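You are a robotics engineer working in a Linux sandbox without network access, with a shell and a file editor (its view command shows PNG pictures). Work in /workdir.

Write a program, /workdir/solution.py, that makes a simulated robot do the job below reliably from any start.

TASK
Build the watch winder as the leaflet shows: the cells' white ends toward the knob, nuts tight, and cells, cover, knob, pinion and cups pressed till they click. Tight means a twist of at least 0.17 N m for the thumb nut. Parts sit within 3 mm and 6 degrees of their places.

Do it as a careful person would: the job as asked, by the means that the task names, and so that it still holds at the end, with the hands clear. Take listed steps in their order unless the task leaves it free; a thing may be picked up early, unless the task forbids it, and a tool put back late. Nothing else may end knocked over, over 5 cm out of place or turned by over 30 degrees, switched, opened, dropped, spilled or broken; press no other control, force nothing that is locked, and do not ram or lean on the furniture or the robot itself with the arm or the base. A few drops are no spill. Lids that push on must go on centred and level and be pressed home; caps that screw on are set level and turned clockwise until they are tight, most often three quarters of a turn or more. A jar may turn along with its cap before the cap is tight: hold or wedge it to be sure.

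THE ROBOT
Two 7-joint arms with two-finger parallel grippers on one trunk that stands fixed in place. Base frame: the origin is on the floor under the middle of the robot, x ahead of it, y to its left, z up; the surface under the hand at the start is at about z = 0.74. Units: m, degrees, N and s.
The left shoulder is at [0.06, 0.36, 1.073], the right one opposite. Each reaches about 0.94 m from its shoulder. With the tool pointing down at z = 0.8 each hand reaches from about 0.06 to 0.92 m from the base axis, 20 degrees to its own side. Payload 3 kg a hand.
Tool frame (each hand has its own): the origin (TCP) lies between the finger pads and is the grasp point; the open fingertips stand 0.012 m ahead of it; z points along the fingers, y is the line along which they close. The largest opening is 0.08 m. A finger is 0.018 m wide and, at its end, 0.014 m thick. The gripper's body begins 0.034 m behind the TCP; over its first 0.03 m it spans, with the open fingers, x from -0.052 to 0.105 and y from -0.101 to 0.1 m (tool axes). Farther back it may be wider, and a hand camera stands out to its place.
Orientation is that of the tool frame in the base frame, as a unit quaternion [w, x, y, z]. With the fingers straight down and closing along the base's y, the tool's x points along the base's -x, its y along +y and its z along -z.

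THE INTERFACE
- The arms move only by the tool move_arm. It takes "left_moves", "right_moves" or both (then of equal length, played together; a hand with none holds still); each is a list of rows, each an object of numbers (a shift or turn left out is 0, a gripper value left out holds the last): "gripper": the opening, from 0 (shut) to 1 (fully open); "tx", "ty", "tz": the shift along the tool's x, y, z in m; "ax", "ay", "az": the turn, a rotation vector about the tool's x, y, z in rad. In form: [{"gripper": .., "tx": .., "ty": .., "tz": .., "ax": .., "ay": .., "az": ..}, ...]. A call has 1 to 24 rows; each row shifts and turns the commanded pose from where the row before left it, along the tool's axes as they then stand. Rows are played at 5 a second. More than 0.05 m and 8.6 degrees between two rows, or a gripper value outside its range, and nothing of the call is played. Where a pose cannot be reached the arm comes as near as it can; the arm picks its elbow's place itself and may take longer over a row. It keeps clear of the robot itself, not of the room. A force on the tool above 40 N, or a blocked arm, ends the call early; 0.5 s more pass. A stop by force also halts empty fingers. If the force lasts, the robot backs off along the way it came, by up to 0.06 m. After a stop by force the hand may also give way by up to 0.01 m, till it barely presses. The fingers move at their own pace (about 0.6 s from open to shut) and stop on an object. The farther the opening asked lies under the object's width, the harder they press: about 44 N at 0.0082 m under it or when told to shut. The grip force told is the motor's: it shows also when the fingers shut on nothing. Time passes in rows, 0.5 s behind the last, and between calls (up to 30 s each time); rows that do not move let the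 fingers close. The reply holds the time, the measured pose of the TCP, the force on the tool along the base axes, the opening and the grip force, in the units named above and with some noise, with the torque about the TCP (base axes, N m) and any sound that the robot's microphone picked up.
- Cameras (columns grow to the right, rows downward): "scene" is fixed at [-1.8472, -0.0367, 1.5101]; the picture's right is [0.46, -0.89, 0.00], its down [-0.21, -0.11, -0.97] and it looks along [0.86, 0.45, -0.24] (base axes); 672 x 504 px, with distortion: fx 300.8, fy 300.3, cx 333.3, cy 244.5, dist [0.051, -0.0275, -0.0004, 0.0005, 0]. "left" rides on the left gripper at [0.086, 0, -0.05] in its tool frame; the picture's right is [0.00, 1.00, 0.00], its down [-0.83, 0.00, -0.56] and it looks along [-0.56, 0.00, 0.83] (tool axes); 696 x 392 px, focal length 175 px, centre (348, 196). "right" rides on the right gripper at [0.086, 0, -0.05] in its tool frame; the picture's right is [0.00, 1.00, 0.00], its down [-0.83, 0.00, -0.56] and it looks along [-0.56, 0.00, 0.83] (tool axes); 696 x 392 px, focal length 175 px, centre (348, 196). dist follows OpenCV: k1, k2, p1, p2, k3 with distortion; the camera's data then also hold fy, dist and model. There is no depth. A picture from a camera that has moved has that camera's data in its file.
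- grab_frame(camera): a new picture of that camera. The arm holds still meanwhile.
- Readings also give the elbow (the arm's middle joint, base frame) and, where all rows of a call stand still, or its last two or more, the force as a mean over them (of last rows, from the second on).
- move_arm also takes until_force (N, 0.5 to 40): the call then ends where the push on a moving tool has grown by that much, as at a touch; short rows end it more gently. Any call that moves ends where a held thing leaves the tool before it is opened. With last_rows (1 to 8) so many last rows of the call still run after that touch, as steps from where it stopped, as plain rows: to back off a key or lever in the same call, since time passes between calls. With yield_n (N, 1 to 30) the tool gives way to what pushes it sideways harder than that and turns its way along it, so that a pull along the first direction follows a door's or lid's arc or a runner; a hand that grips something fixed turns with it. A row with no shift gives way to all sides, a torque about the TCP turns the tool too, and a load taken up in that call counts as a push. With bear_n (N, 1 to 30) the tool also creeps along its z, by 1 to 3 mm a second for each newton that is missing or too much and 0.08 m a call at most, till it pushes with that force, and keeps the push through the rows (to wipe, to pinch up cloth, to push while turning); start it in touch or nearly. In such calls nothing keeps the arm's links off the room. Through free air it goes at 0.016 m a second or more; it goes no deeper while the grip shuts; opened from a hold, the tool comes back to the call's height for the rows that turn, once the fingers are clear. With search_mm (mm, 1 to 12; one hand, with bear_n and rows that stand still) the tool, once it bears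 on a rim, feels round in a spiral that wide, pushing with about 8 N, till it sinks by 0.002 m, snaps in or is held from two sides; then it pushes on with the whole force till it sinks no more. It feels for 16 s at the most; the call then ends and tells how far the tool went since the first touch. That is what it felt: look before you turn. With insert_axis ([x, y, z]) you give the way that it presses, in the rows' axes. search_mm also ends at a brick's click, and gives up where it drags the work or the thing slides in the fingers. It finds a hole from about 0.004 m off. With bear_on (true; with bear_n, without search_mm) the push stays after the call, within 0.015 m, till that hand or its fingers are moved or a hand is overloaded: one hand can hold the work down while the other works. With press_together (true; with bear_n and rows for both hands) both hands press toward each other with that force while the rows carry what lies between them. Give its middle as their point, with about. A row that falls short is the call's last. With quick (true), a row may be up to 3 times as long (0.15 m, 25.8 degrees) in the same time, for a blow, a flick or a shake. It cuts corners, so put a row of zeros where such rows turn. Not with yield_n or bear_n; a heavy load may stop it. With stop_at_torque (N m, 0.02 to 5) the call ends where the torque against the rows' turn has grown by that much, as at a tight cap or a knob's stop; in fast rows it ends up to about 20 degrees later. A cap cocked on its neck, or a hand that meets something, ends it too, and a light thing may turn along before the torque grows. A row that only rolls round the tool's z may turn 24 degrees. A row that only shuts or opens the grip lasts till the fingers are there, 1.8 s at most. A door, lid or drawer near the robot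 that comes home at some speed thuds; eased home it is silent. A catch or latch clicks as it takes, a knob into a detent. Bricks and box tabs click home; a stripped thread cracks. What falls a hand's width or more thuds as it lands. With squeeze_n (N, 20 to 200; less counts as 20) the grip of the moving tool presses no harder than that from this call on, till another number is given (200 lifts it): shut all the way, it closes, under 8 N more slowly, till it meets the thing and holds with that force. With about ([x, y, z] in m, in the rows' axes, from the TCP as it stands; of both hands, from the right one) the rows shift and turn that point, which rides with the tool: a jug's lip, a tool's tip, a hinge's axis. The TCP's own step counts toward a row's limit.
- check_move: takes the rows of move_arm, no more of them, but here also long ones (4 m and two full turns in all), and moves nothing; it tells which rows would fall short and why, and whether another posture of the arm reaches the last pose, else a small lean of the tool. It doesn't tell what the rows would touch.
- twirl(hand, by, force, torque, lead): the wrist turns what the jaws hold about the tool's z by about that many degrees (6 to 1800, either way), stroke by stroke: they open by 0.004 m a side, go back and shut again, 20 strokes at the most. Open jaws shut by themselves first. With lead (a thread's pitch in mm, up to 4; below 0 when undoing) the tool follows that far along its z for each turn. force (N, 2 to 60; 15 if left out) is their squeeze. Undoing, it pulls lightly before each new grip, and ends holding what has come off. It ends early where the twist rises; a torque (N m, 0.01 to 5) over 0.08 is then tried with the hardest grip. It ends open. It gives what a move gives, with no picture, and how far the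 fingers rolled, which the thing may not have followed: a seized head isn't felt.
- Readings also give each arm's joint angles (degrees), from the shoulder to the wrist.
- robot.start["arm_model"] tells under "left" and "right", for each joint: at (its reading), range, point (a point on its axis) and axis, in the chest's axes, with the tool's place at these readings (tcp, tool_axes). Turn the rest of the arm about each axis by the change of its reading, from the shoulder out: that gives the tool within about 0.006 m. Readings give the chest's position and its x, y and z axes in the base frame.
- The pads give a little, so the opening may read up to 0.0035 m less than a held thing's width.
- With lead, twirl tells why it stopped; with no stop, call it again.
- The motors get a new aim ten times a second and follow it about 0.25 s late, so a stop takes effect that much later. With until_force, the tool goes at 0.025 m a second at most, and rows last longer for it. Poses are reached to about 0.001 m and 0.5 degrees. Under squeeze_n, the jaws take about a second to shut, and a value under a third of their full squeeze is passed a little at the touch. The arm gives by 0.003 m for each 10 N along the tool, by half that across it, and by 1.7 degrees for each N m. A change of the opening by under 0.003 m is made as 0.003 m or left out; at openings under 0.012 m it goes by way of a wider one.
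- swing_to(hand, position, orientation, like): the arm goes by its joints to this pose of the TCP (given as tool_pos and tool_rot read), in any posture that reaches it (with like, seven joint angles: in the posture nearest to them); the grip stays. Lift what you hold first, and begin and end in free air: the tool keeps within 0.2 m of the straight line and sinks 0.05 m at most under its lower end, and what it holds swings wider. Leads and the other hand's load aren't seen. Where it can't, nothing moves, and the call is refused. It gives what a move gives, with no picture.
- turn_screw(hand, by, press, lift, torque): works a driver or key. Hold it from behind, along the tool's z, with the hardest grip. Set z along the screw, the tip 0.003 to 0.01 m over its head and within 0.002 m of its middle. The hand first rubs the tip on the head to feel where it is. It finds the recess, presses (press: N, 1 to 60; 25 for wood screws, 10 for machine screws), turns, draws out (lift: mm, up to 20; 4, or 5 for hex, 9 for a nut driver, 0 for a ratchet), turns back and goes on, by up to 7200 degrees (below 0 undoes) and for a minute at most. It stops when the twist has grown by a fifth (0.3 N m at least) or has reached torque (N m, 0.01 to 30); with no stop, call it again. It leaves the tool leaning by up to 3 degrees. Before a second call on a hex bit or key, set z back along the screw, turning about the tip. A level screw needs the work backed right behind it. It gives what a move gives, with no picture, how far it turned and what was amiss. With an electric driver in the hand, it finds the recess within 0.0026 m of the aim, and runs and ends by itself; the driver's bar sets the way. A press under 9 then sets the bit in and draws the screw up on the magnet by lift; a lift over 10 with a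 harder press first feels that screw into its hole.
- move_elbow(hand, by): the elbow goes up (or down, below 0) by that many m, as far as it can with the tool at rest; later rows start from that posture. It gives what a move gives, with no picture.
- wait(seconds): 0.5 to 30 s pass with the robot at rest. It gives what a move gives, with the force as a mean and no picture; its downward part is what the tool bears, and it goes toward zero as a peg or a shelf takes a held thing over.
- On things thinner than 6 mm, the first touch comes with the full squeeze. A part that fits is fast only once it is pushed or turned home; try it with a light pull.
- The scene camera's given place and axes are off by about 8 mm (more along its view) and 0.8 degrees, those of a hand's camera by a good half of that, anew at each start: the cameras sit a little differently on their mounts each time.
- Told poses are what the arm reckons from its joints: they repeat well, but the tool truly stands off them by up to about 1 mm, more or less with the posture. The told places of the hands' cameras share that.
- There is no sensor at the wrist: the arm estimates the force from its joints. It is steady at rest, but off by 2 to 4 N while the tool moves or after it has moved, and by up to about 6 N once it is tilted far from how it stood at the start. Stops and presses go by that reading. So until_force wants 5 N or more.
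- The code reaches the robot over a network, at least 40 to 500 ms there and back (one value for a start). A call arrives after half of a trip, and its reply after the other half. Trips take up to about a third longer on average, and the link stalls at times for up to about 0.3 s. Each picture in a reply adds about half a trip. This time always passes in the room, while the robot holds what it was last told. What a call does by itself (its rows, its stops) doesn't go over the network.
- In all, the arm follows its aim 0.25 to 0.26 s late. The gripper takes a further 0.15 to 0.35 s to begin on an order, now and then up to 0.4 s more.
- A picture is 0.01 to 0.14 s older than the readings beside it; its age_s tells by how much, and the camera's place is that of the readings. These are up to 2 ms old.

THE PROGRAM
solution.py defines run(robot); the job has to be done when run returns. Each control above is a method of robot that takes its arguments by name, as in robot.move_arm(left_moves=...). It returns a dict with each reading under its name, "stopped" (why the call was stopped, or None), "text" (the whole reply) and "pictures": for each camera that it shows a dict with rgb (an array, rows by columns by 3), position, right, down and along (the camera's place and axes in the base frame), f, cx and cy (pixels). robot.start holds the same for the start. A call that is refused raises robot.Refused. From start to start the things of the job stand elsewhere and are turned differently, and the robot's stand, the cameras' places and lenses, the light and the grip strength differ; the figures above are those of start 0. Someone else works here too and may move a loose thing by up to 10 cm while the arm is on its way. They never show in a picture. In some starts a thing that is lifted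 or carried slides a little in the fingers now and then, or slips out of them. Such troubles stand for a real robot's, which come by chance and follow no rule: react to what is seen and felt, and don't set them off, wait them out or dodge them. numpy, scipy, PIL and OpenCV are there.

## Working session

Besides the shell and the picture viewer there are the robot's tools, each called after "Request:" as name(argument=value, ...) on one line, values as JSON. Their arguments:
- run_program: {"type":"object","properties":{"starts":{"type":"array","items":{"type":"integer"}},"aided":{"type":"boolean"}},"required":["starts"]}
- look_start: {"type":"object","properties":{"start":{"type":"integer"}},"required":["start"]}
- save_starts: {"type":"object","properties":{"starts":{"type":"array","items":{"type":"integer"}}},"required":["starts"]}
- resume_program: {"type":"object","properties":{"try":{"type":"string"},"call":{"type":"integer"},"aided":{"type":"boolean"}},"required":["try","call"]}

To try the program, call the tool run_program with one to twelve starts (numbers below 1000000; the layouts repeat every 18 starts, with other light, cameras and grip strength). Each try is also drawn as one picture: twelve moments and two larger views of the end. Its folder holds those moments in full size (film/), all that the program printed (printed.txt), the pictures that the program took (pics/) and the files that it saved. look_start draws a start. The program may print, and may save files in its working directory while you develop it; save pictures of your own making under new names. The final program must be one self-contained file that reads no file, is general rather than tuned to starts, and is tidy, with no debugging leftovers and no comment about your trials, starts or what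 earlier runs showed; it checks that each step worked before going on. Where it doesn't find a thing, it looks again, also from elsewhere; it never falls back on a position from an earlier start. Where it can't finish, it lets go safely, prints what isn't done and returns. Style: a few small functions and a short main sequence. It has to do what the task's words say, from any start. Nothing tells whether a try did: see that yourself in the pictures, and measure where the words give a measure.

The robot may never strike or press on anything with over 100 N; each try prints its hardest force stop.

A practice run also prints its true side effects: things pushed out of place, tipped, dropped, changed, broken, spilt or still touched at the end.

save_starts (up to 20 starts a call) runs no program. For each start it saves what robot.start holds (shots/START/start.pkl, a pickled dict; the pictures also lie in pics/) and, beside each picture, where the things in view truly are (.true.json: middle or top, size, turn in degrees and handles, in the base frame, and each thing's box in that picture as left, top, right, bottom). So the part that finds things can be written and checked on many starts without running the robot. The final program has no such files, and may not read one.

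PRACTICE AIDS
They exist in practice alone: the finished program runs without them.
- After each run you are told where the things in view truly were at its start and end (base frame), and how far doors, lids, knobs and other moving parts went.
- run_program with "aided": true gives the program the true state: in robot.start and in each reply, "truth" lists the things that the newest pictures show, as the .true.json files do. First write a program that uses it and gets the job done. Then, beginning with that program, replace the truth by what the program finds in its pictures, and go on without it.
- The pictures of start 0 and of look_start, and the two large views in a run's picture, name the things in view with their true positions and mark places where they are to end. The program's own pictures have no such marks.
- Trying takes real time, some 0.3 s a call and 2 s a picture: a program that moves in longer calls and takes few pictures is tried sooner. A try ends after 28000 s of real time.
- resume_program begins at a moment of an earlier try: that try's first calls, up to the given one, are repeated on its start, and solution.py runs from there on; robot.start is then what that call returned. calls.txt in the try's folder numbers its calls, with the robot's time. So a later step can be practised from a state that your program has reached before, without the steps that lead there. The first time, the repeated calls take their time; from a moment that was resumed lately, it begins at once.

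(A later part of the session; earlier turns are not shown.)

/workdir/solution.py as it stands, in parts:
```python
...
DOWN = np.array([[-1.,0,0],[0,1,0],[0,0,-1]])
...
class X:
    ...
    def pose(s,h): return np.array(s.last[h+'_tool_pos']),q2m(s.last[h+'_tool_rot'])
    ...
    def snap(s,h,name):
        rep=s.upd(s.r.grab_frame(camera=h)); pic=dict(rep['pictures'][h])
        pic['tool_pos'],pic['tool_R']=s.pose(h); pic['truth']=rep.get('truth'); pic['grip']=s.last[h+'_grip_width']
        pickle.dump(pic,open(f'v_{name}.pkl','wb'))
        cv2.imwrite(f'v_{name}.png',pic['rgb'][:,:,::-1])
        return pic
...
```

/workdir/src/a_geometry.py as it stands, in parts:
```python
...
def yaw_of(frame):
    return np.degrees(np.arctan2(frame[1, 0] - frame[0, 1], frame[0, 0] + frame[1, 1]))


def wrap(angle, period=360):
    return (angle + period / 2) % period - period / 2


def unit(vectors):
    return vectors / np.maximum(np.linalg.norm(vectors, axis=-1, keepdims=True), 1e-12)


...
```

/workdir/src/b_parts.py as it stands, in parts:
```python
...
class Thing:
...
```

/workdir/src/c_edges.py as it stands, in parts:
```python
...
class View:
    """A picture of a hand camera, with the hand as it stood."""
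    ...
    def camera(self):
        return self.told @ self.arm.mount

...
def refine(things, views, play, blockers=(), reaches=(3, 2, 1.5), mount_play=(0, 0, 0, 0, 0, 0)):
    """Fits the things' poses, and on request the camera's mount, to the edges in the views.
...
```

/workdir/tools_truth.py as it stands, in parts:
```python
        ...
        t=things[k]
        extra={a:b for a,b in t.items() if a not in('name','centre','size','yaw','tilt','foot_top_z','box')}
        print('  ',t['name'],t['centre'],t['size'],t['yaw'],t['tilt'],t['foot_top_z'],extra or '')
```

```bash
cd /workdir && ls pics && python3 -c "
import cv2,numpy as np
D='runs/003_start16/v_'
def crop(n,c=None,r=70):
    im=cv2.imread(D+n+'.png'); return im
ims=[cv2.imread(D+n+'.png') for n in ['up','b_top','b_0','b_90']]
cv2.imwrite('pics/a.png',np.vstack([np.hstack(ims[:2]),np.hstack(ims[2:])]))
"; cat dev/t2.py
```

```text
a.png
b.png
far.png
l00.png
l01.png
l02.png
l10.png
l11.png
l12.png
l20.png
l21.png
l22.png
m0.png
m1.png
m2.png
def run(robot):
    x=X(robot)
    x.go('left',[0.45,0.5,1.05],DOWN)
    T={}
    for t in x.truth: T.setdefault(t['name'],[]).append(t)
    b=T['winder base'][0]; c=np.array(b['centre']); c[2]=0.76
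    def view(h,name,c,yaw,pitch,d):
        R=Rz(yaw)@Ry(pitch)@DOWN
        al=R@np.array([-0.563,0,0.826])
        x.camgo(h,np.array(c)-al*d,R); 
        p,Rm=x.pose(h); print(name,np.round(p,4), np.round(p-(np.array(c)-al*d-R@CAM),4), x.last[h+'_joint angles'])
        x.snap(h,name)
    view('right','b_top',c,0,34,0.17)
    view('right','b_0',c,0,0,0.20)
    view('right','b_0n',c,0,0,0.18)
    view('right','b_45',c,45,0,0.19)
    view('right','b_90',c,90,0,0.19)
    view('right','b_m45',c,-45,0,0.19)
    view('right','b_m90',c,-90,0,0.19)
    view('right','b_0b',c,0,0,0.2)
    for k,(u,v) in enumerate([(0.03,0),(0.03,0.05),(0.03,-0.07),(-0.03,-0.06),(-0.03,0.06)]):
        view('right',f'b_c{k}',c+[-u,v,0],0,10,0.14+0.03*(u<0))
    view('right','b_0c',c,0,0,0.3)
    for n in ['gold watch','silver watch','watch cup','thumb nut','speed knob','brass bridge']:
        cc=np.array(T[n][0]['centre'])
        view('right','up',cc,0,0,0.3)
        view('right',n.replace(' ','_')+'_a',cc,0,0,0.14)
        if n!='brass bridge': view('right',n.replace(' ','_')+'_b',cc,0,-20,0.14)
        view('right',n.replace(' ','_')+'_c',cc,0,30,0.14)
        view('right','up',cc,0,0,0.3)
    x.go('right',[0.45,-0.45,1.05],DOWN)
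    for n in ['motor','large gear','spacer','cell','cell cover']:
        cc=np.array(T[n][0]['centre'])
        view('left','up',cc,0,0,0.3)
        view('left',n.replace(' ','_')+'_a',cc,0,0,0.14)
        view('left',n.replace(' ','_')+'_b',cc,0,-20,0.14)
        view('left',n.replace(' ','_')+'_c',cc,0,30,0.14)
        view('left','up',cc,0,0,0.3)
    print(x.last['text'])
```

View /workdir/pics/a.png

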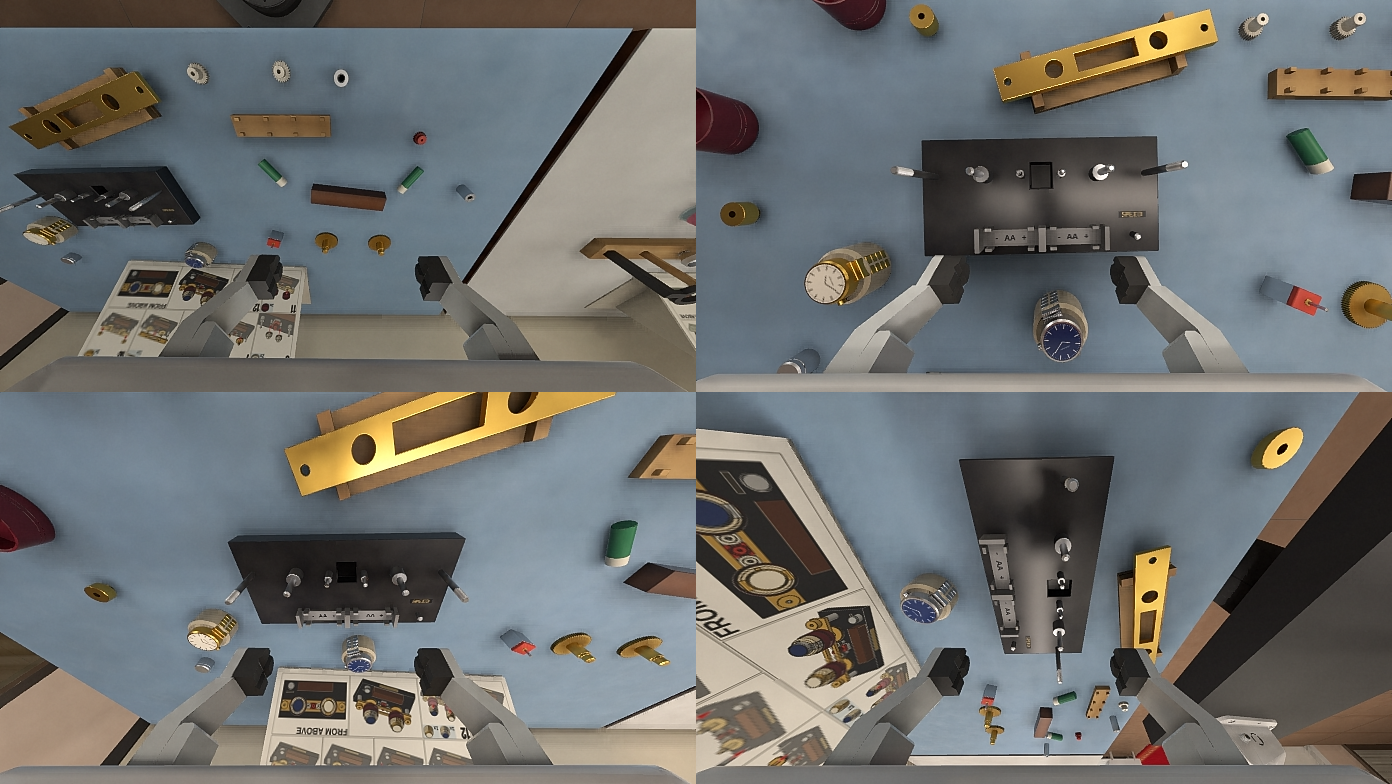

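```bash
cd /workdir && python3 -c "
import cv2
for n in ['l00','l01','l02','l10','l11','l12','l20','l21','l22','m0','m1','m2','far']:
    print(n,cv2.imread('pics/'+n+'.png').shape)
"; ls runs/002_start16 runs/005_start16 runs/004_start16; cat dev/t1.py
```

```text
l00 (945, 1350, 3)
l01 (945, 1350, 3)
l02 (945, 1350, 3)
l10 (945, 1350, 3)
l11 (945, 1350, 3)
l12 (945, 1350, 3)
l20 (945, 1350, 3)
l21 (945, 1350, 3)
l22 (945, 1350, 3)
m0 (1920, 1392, 3)
m1 (1920, 1392, 3)
m2 (1920, 1392, 3)
far (784, 1392, 3)
runs/002_start16:
calls.txt
film
film.png
pics
printed.txt
solution.py
v_far.pkl
v_far.png
v_l00.pkl
v_l00.png
v_l01.pkl
v_l01.png
v_l02.pkl
v_l02.png
v_l10.pkl
v_l10.png
v_l11.pkl
v_l11.png
v_l12.pkl
v_l12.png
v_l20.pkl
v_l20.png
v_l21.pkl
v_l21.png
v_l22.pkl
v_l22.png

runs/004_start16:
pics

runs/005_start16:
calls.txt
film
film.png
pics
printed.txt
solution.py
v_after.pkl
v_after.png
v_hand_a.pkl
v_hand_a.png
v_hand_b.pkl
v_hand_b.png
v_hand_c.pkl
v_hand_c.png
v_hand_d.pkl
v_hand_d.png
v_lift.pkl
v_lift.png
v_lift2.pkl
v_lift2.png
def run(robot):
    x=X(robot)
    print(robot.start.keys())
    x.go('left',[0.5,0.45,1.05],DOWN,show=True)
    R=Rz(-3)@Ry(-28)@DOWN
    n=Rz(-3)@np.array([-0.88,0,0.47]); up=Rz(-3)@np.array([0.47,0,0.88]); lat=Rz(-3)@np.array([0,1.,0])
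    c=np.array([0.78,-0.032,0.873])
    x.camgo('right',c+n*0.25,R,show=True); x.snap('right','far')
    for i,v in enumerate([0.10,0.03,-0.04]):
        for j,u in enumerate([0.13,0,-0.13]):
            x.camgo('right',c+n*0.16+up*(v+0.03)+lat*u,R); x.snap('right',f'l{i}{j}')
    print(x.last['text'])
```

View /workdir/pics/m0.png

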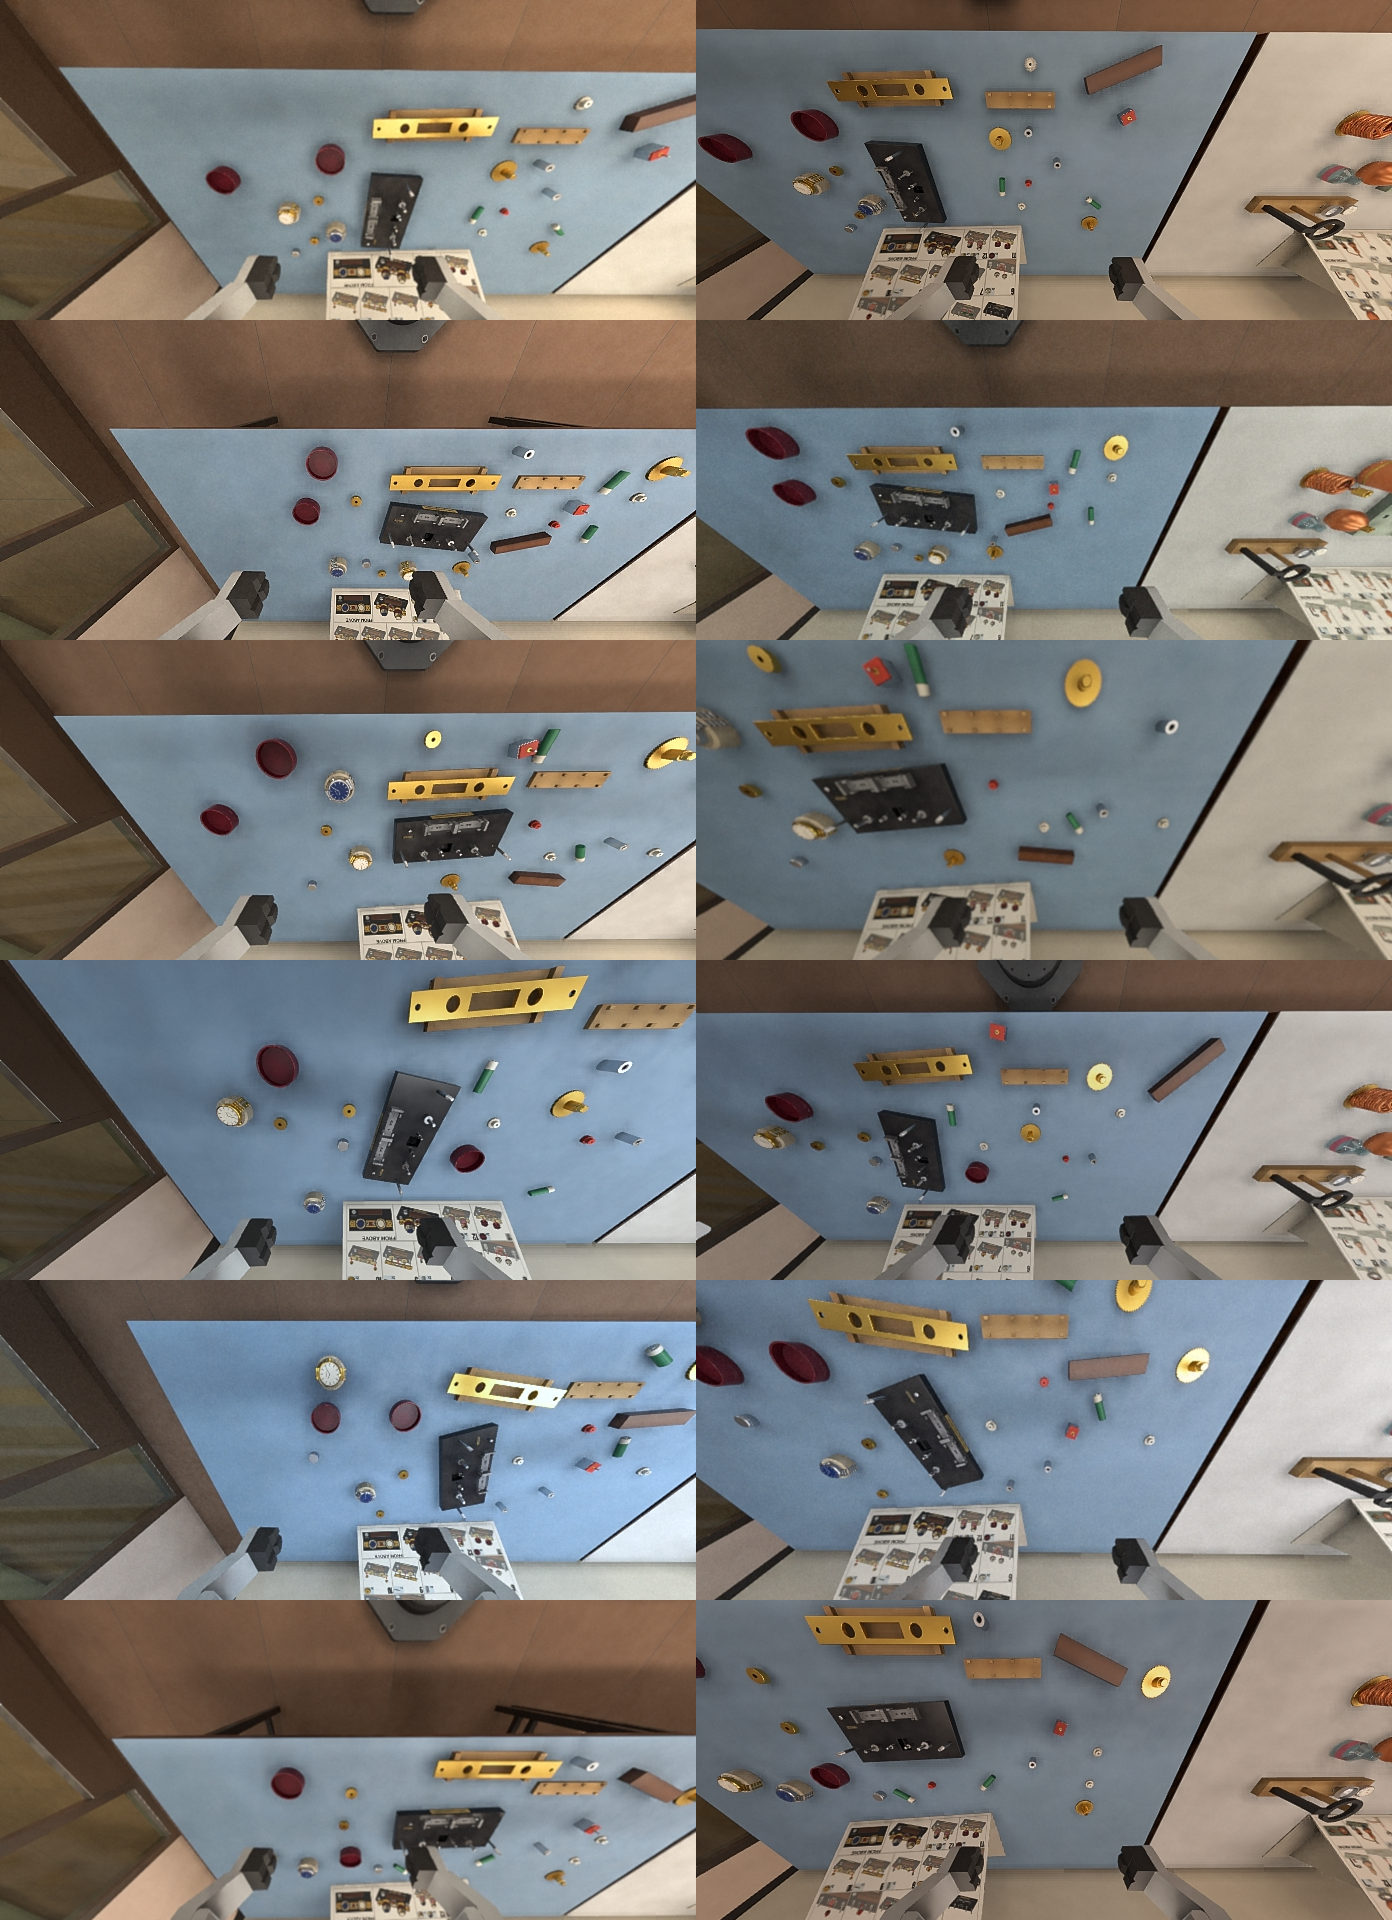

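View /workdir/pics/m1.png

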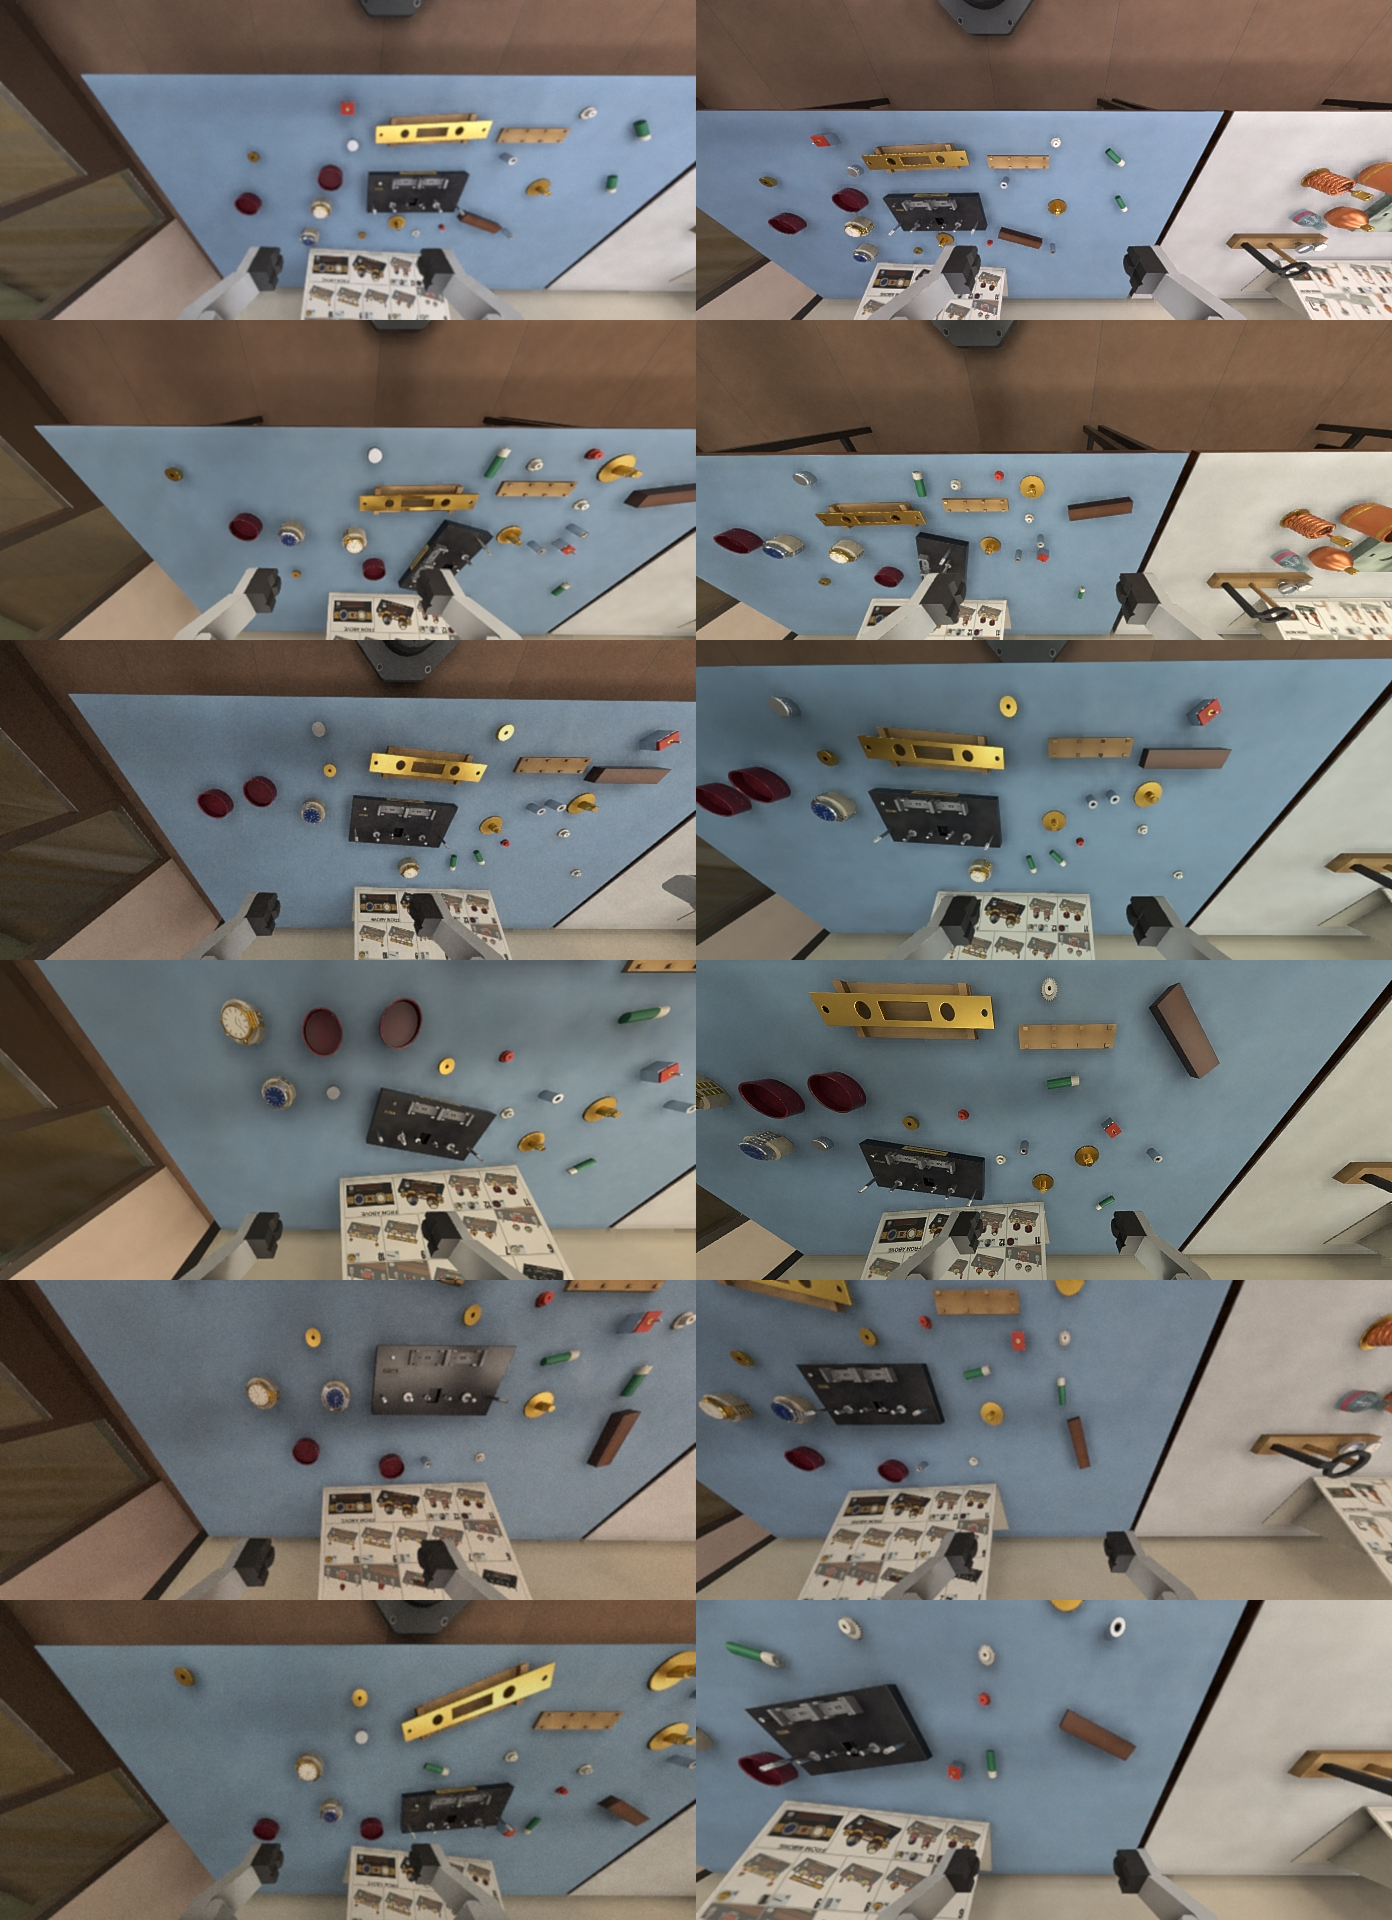

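View /workdir/pics/m2.png

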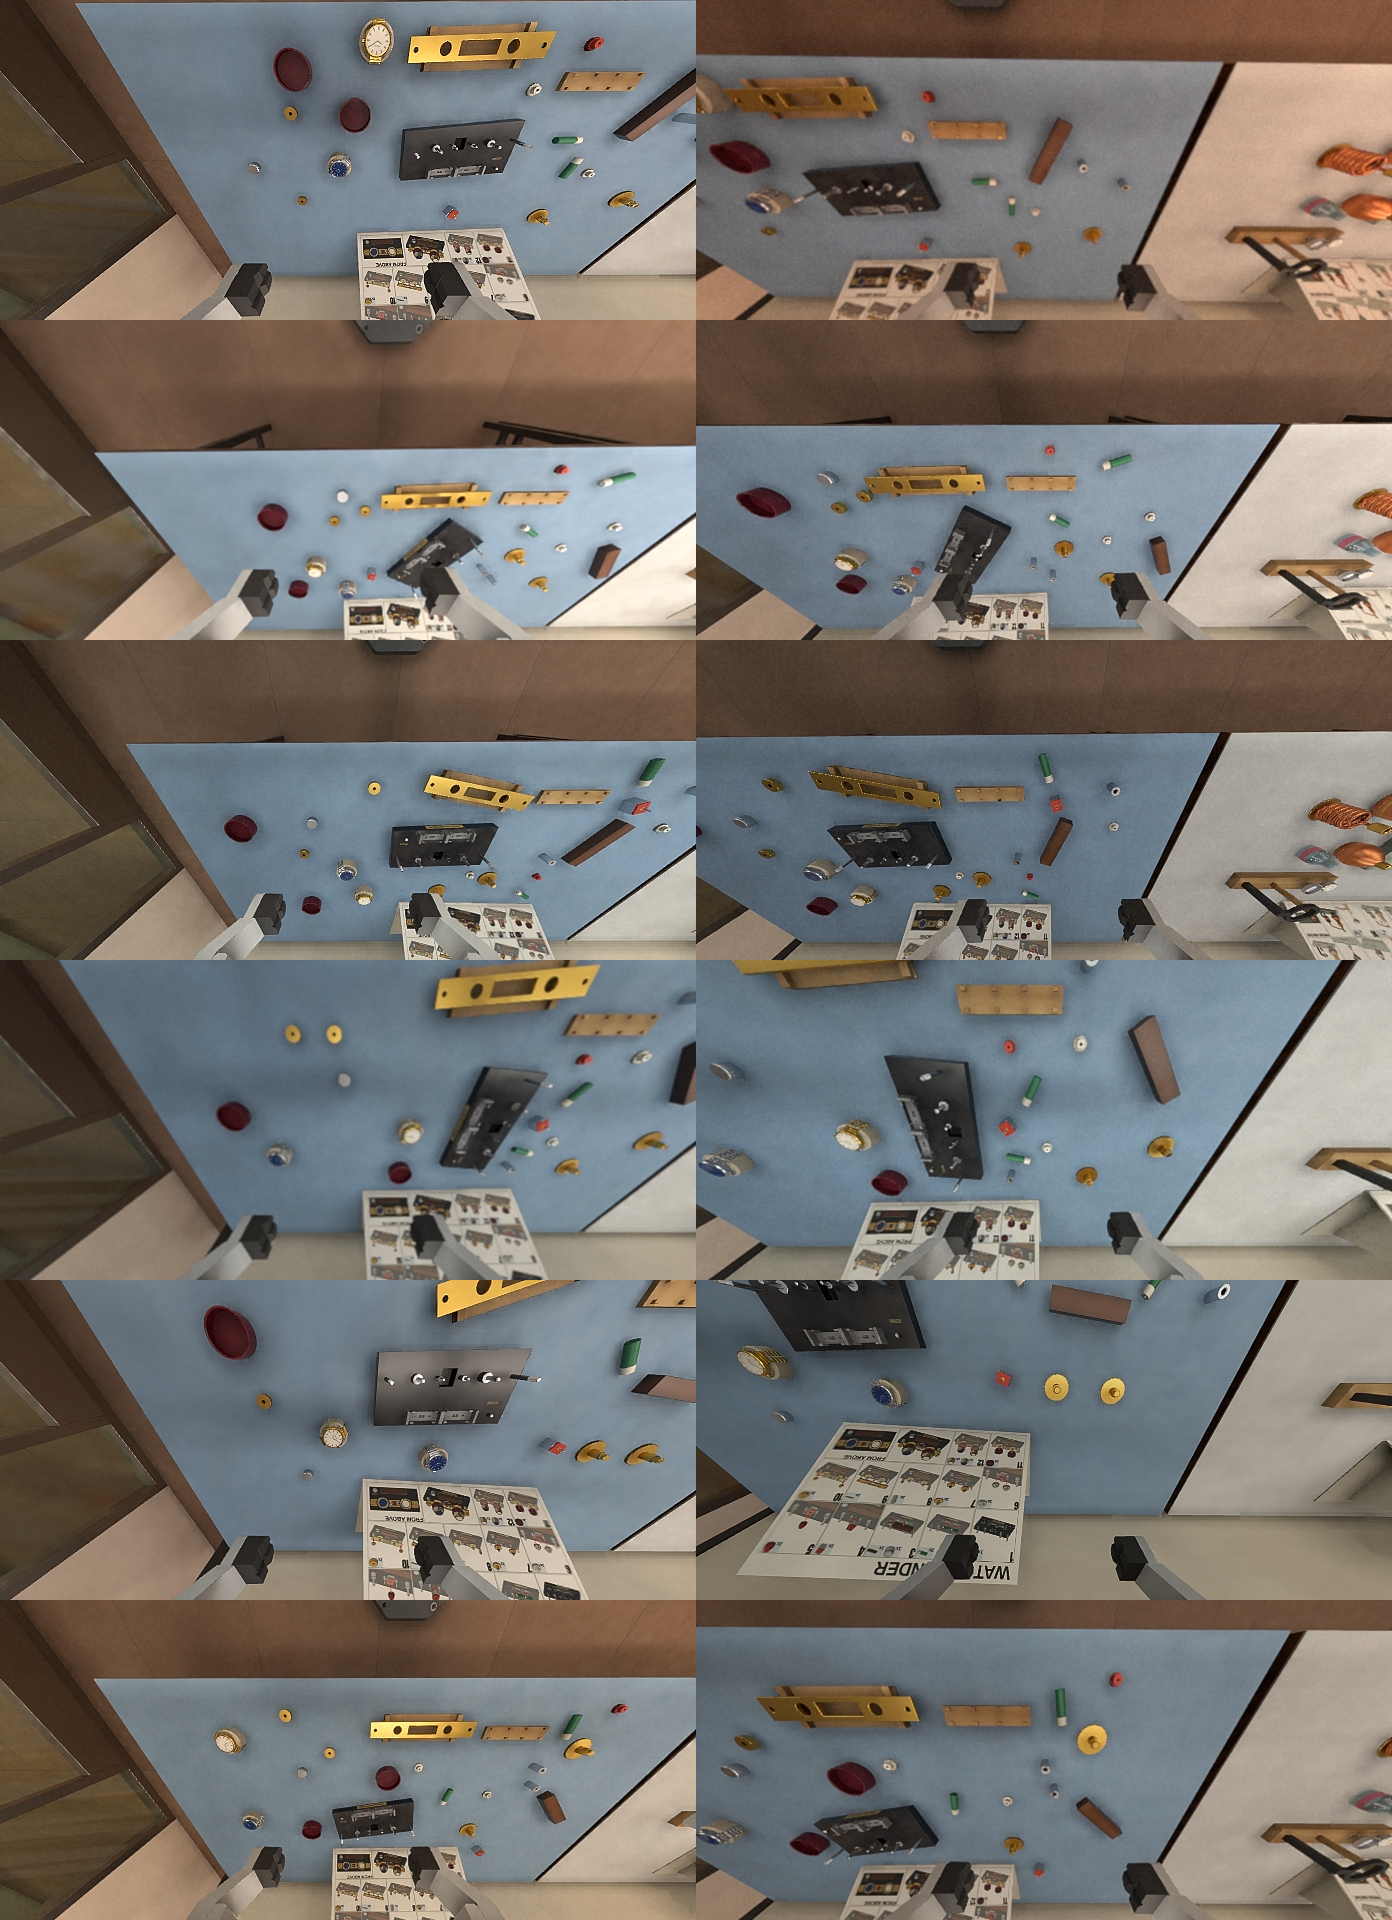

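```bash
cd /workdir && python3 -c "
import cv2,numpy as np
ims=[cv2.resize(cv2.imread('pics/'+n+'.png'),None,fx=0.55,fy=0.55,interpolation=cv2.INTER_AREA) for n in ['l00','l02','l10','l12','l20','l22']]
cv2.imwrite('pics/a.png',np.vstack([np.hstack(ims[i:i+2]) for i in (0,2,4)]))
"
```

```text
(no output)
```

View /workdir/pics/a.png

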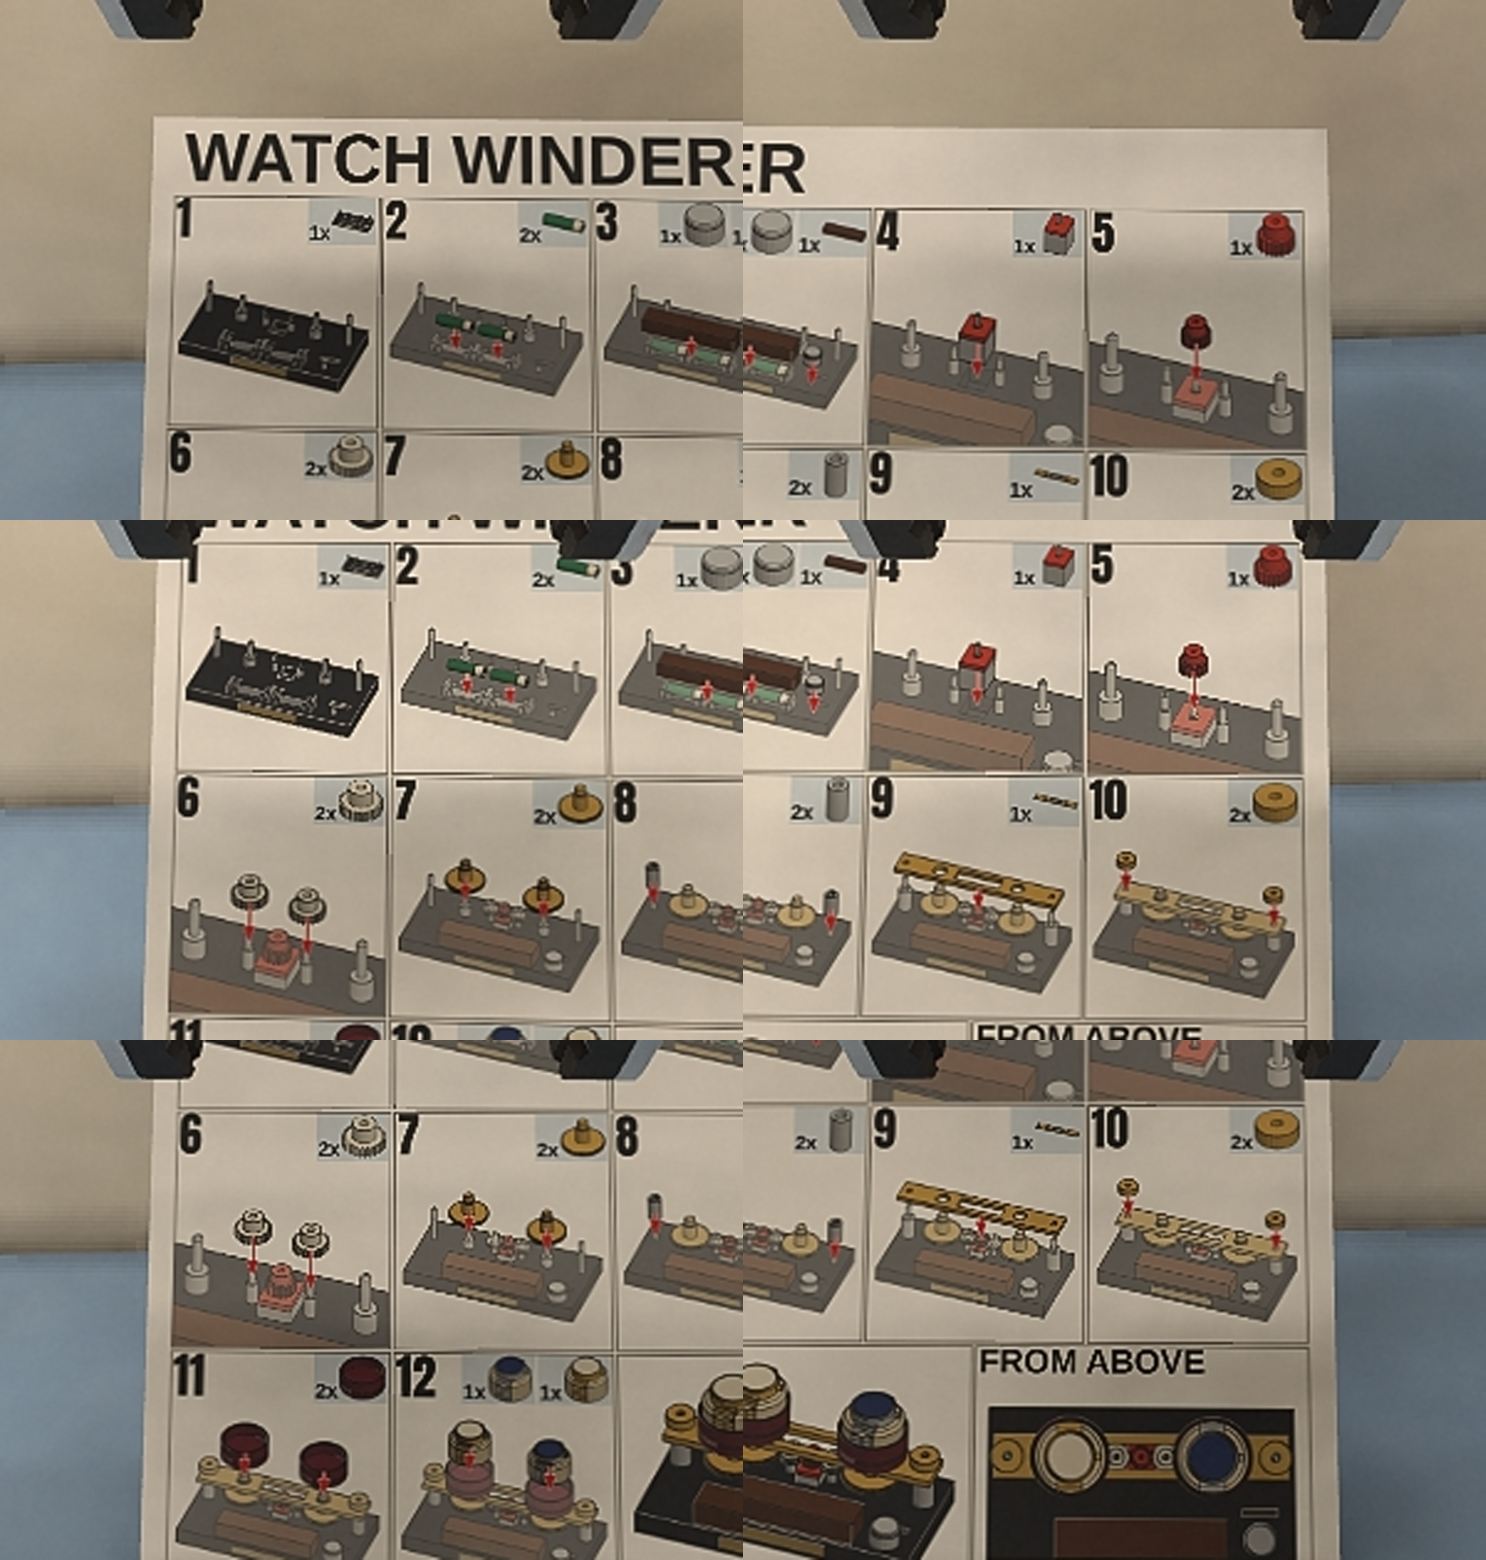

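```bash
cd /workdir && awk '/^-- 16/,/^-- 17/' truth_all.txt && cat > src/d_arm.py <<'EOF'


# ---------------------------------------------------------------- the arms

def hand_pose(position, yaw, lean=(0, 0, 0)):
    """The tool pointing down at a yaw, then leaned by a rotation vector in degrees."""
    return pose(position, turn=Rotation.from_rotvec(lean, degrees=True).as_matrix() @ pose(yaw=yaw)[:3, :3] @ DOWN)


def lean_of(tool):
    axis = np.cross([0, 0, -1], tool[:3, 2])
    return unit(axis) * np.degrees(np.arctan2(np.linalg.norm(axis), -tool[2, 2]))


def raised(frame, height):
    return pose((0, 0, height)) @ frame


class Arm:
    """An arm with its gripper and its camera."""

    def __init__(self, robot, name, side):
        self.robot, self.name, self.side = robot, name, side
        self.shoulder = np.array([0.06, 0.36 * side, 1.073])
        self.mount = np.eye(4)
        self.read(robot.start)

    def read(self, reply):
        w, x, y, z = reply[f"{self.name}_tool_rot"]
        self.tool = pose(reply[f"{self.name}_tool_pos"], turn=Rotation.from_quat([x, y, z, w]).as_matrix())
        self.opening, self.squeeze = reply[f"{self.name}_grip_width"], reply[f"{self.name}_grasp_force"]
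        self.force = np.array(reply[f"{self.name}_contact_force"])
        self.text, self.stopped = reply.get("text", ""), reply.get("stopped")
        return reply

    def azimuth(self, point):
        return np.degrees(np.arctan2(point[1] - self.shoulder[1], point[0] - self.shoulder[0]))

    def wrist_turn(self, tool):
        """How far the last joint stands from the middle of its range."""
        return wrap(yaw_of(tool[:3, :3] @ DOWN) - self.azimuth(tool[:3, 3]) + 45 * self.side)

    def path(self, target, step, turn=8.0):
        """Poses on the straight way to the target, turning the way that the wrist allows."""
        ends = np.array([[*end[:3, 3], self.wrist_turn(end) + self.azimuth(end[:3, 3]) - 45 * self.side, *lean_of(end)]
                         for end in (self.tool, target)])
        change = ends[1] - ends[0]
        count = int(max(np.linalg.norm(change[:3]) / step, np.linalg.norm(change[3:]) / turn)) + 1
        return [hand_pose(state[:3], state[3], state[4:]) for state in np.linspace(*ends, count + 1)]

    def play(self, rows, **options):
        self.read(self.robot.move_arm(**{f"{self.name}_moves": rows}, **options))
        return not self.stopped

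    def move(self, target, step=0.04, opening=None, **options):
        """Goes straight to the target; tells whether nothing stopped the arm."""
        poses, rows = self.path(target, step), []
        for before, after in zip(poses, poses[1:]):
            shift = np.linalg.inv(before) @ after
            values = [*shift[:3, 3], *Rotation.from_matrix(shift[:3, :3]).as_rotvec()]
            rows.append(dict(zip(("tx", "ty", "tz", "ax", "ay", "az"), map(float, values))))
        if opening is not None:
            rows[0]["gripper"] = min(opening / 0.08, 1.0)
        return all(self.play(rows[first:first + 24], **options) for first in range(0, len(rows), 24))

    def settle(self, target, within=0.3 * MM):
        """Goes to the target and corrects what the joints leave over."""
        for _ in range(6):
            if not self.move(target) or np.linalg.norm((self.tool - target)[:2, 3]) < within:
                break

    def grip(self, opening, force=200):
        self.play([{"gripper": min(opening / 0.08, 1.0)}], squeeze_n=force)

    def look(self):
        return View(self.read(self.robot.grab_frame(camera=self.name))["pictures"][self.name], self)
EOF
cat > dev/build.sh <<'EOF'
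#!/bin/sh
# build.sh [extra files]: solution.py = src + extras
cd /workdir && cat src/*.py "$@" > solution.py && python3 -c "import ast;ast.parse(open('/workdir/solution.py').read())" && wc -l solution.py
EOF
chmod +x dev/build.sh
cat > dev/x0.py <<'EOF'


import pickle
np.set_printoptions(precision=2,suppress=True,linewidth=200)
TRUTH={}
def note_truth(reply):
    d={}
    for t in reply.get('truth') or []: d.setdefault(t['name'],[]).append(t)
    TRUTH.update(d)
def snap(arm,name):
    rep=arm.read(arm.robot.grab_frame(camera=arm.name)); note_truth(rep); pic=dict(rep['pictures'][arm.name])
    pic.update(tool_pos=arm.tool[:3,3],tool_R=arm.tool[:3,:3],truth=rep.get('truth'),grip=arm.opening)
    pickle.dump(pic,open(f'v_{arm.name}_{name}.pkl','wb')); cv2.imwrite(f'v_{arm.name}_{name}.png',pic['rgb'][:,:,::-1])
    return View(pic,arm)
def aimcam(arm,c,yaw,pitch,d):
    R=pose(yaw=yaw)[:3,:3]@Rotation.from_euler('y',pitch,degrees=True).as_matrix()@DOWN
    return pose(np.array(c)-R@np.array([-0.563,0,0.826])*d-R@np.array([0.086,0,-0.05]),turn=R)
def park(arm): arm.move(raised(arm.tool,0.98-arm.tool[2,3])); arm.move(hand_pose((0.42,0.42*arm.side,1.0),0))
def calib(arm,b):
    sh=arm.shoulder[:2]; d=b[:2,3]-sh; r=np.linalg.norm(d); c=sh+d*min(1,0.74/r); az=arm.azimuth(b[:3,3]); u=d/r; vs=[]
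    arm.move(hand_pose([*c,0.97],az))
    for k,y in enumerate([-90,0,90]): arm.move(hand_pose([*c,0.89],az+y)); vs.append(snap(arm,f'c{k}'))
    arm.move(hand_pose([*(c-u*0.08),0.87],az)); vs.append(snap(arm,'c3'))
    arm.move(hand_pose([*(c-u*0.05),0.89],az,25*np.array([-u[1],u[0],0]))); vs.append(snap(arm,'c4'))
    base=Thing(BASE,b.copy())
    a=refine([base],vs,(5,5,3,0.2,0.2,3),reaches=(10,6,3,2,1.5),mount_play=(5,5,5,1,1,1))
    print(arm.name,'cal',a,base.pose[:3,3]*1000,yaw_of(base.pose),repr(arm.mount.round(6).tolist()))
    return base
def tpose(t): return pose([*t['centre'][:2],t['foot_top_z'][0]],t['yaw'])
EOF
cat > dev/x1.py <<'EOF'
def run(robot):
    L,R=Arm(robot,'left',1),Arm(robot,'right',-1); note_truth(robot.start)
    b=tpose(TRUTH['winder base'][0])
    park(L); park(R)
    calib(R,b)
    c=np.array(TRUTH['brass bridge'][0]['centre'])
    for k,(yaw,p,d) in enumerate([(0,34,0.16),(0,-15,0.17),(90,0,0.17)]):
        R.move(aimcam(R,c,yaw,p,d)); snap(R,f'bridge_{k}')
    park(R)
    calib(L,b)
    L.move(hand_pose((0.5,0.2,1.0),0)); snap(L,'top')
    for n in ['small gear','red pinion','spacer','motor','large gear','cell','cell cover']:
        c=np.array(TRUTH[n][0]['centre']); print(n,c,TRUTH[n][0]['yaw'])
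        L.move(hand_pose((*c[:2],0.92),0))
        for k,(yaw,p,d) in enumerate([(0,34,0.135),(0,-20,0.13),(-90,0,0.125)]):
            L.move(aimcam(L,c,yaw,p,d)); snap(L,n.replace(' ','_')+f'_{k}')
        L.move(hand_pose((*c[:2],0.92),0))
    park(L)
EOF
dev/build.sh dev/x0.py dev/x1.py
```

```text
-- 16
   brass bridge [0.374, -0.053, 0.757] [0.216, 0.032, 0.006] -74.0 0 [0.754, 0.76] 
   bridge rest [0.374, -0.053, 0.747] [0.16, 0.056, 0.014] -74.0 0 [0.74, 0.754] 
   cell [0.462, 0.166, 0.747] [0.05, 0.014, 0.014] 34.0 0 [0.74, 0.754] 
   cell [0.474, 0.386, 0.747] [0.05, 0.014, 0.014] -32.0 0 [0.74, 0.754] 
   cell cover [0.506, 0.286, 0.75] [0.125, 0.028, 0.021] -97.0 0 [0.74, 0.761] 
   gold watch [0.586, -0.299, 0.758] [0.052, 0.052, 0.037] 24.0 0 [0.74, 0.777] 
   large gear [0.625, 0.239, 0.756] [0.047, 0.047, 0.032] 171.0 0 [0.74, 0.772] 
   large gear [0.631, 0.353, 0.756] [0.047, 0.047, 0.032] -141.0 0 [0.74, 0.772] 
   leaflet [0.805, -0.032, 0.873] [0.42, 0.193, 0.265] -93.0 0 [0.74, 1.005] 
   motor [0.608, 0.137, 0.759] [0.02, 0.024, 0.038] -22.0 0 [0.74, 0.778] 
   silver watch [0.636, -0.096, 0.758] [0.052, 0.052, 0.037] -66.0 0 [0.74, 0.777] 
   spacer [0.493, 0.48, 0.754] [0.016, 0.016, 0.029] 82.0 0 [0.74, 0.769] 
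   speed knob [0.686, -0.361, 0.748] [0.024, 0.024, 0.016] -25.0 0 [0.74, 0.756] 
   thumb nut [0.53, -0.418, 0.747] [0.024, 0.024, 0.013] 136.0 0 [0.74, 0.753] 
   watch cup [0.44, -0.439, 0.754] [0.058, 0.058, 0.027] 83.0 0 [0.74, 0.767] 
   winder base [0.51, -0.115, 0.775] [0.224, 0.11, 0.07] 92.0 0 [0.74, 0.81] 
-- 17
396 solution.py
```

Request:
run_program(starts=[16], aided=true)

```text
start 16: the program crashed; ended at 14 s after 7 calls; force stops 0; side effects: none; picture: runs/008_start16/film.png
truly, at the start (base frame, m): winder base middle [0.51, -0.115, 0.775], turned 92.0 degrees; motor middle [0.608, 0.137, 0.759], turned -22.0 degrees; large gear middle [0.631, 0.353, 0.756], turned -141.0 degrees; spacer middle [0.493, 0.48, 0.754], turned 82.0 degrees; large gear middle [0.625, 0.239, 0.756], turned 171.0 degrees; brass bridge middle [0.374, -0.053, 0.757], turned -74.0 degrees; gold watch middle [0.586, -0.299, 0.758], turned 24.0 degrees; silver watch middle [0.636, -0.096, 0.758], turned -66.0 degrees; cell middle [0.474, 0.386, 0.747], turned -32.0 degrees; cell middle [0.462, 0.166, 0.747], turned 34.0 degrees; cell cover middle [0.506, 0.286, 0.75], turned -97.0 degrees; watch cup middle [0.44, -0.439, 0.754], turned 83.0 degrees; thumb nut middle [0.53, -0.418, 0.747], turned 136.0 degrees; speed knob middle [0.686, -0.361, 0.748], turned -25.0 degrees; leaflet middle [0.805, -0.032, 0.873], turned -93.0 degrees; bridge rest middle [0.374, -0.053, 0.747], turned -74.0 degrees
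truly, at the end (base frame, m): winder base middle [0.51, -0.115, 0.775], turned 92.0 degrees; motor middle [0.608, 0.137, 0.759], turned -22.0 degrees; large gear middle [0.631, 0.353, 0.756], turned -141.0 degrees; spacer middle [0.493, 0.48, 0.754], turned 82.0 degrees; large gear middle [0.625, 0.239, 0.756], turned 171.0 degrees; brass bridge middle [0.374, -0.053, 0.757], turned -74.0 degrees; gold watch middle [0.586, -0.299, 0.758], turned 24.0 degrees; silver watch middle [0.636, -0.096, 0.758], turned -66.0 degrees; cell middle [0.474, 0.386, 0.747], turned -32.0 degrees; cell middle [0.462, 0.166, 0.747], turned 34.0 degrees; cell cover middle [0.506, 0.286, 0.75], turned -97.0 degrees; thumb nut middle [0.334, -0.234, 0.747], turned -1.0 degrees; watch cup middle [0.44, -0.439, 0.754], turned 83.0 degrees; thumb nut middle [0.53, -0.418, 0.747], turned 136.0 degrees; watch cup middle [0.31, -0.307, 0.754], turned 48.0 degrees; speed knob middle [0.686, -0.361, 0.748], turned -25.0 degrees
Traceback (most recent call last):
  File "solution.py", line 383, in run
    calib(R,b)
    ~~~~~^^^^^
  File "solution.py", line 371, in calib
    for k,y in enumerate([-90,0,90]): arm.move(hand_pose([*c,0.89],az+y)); vs.append(snap(arm,f'c{k}'))
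                                                                                     ~~~~^^^^^^^^^^^^^
  File "solution.py", line 360, in snap
    rep=arm.read(arm.robot.grab_frame(camera=arm.name)); note_truth(rep); pic=dict(rep['pictures'][arm.name])
  File "solution.py", line 302, in read
    w, x, y, z = reply[f"{self.name}_tool_rot"]
                 ~~~~~^^^^^^^^^^^^^^^^^^^^^^^^^
KeyError: 'right_tool_rot'
```

```bash
cd /workdir && python3 - <<'EOF'
import re
s=open('src/d_arm.py').read()
s=s.replace('View(self.read(self.robot.grab_frame(camera=self.name))["pictures"][self.name], self)','View(self.robot.grab_frame(camera=self.name)["pictures"][self.name], self)')
s=s.replace('''reply.get("stopped")
        return reply
''','''reply.get("stopped")
''')
open('src/d_arm.py','w').write(s)
s=open('dev/x0.py').read()
s=s.replace("arm.read(arm.robot.grab_frame(camera=arm.name))","arm.robot.grab_frame(camera=arm.name)")
open('dev/x0.py','w').write(s)
EOF
dev/build.sh dev/x0.py dev/x1.py
```

```text
395 solution.py
```

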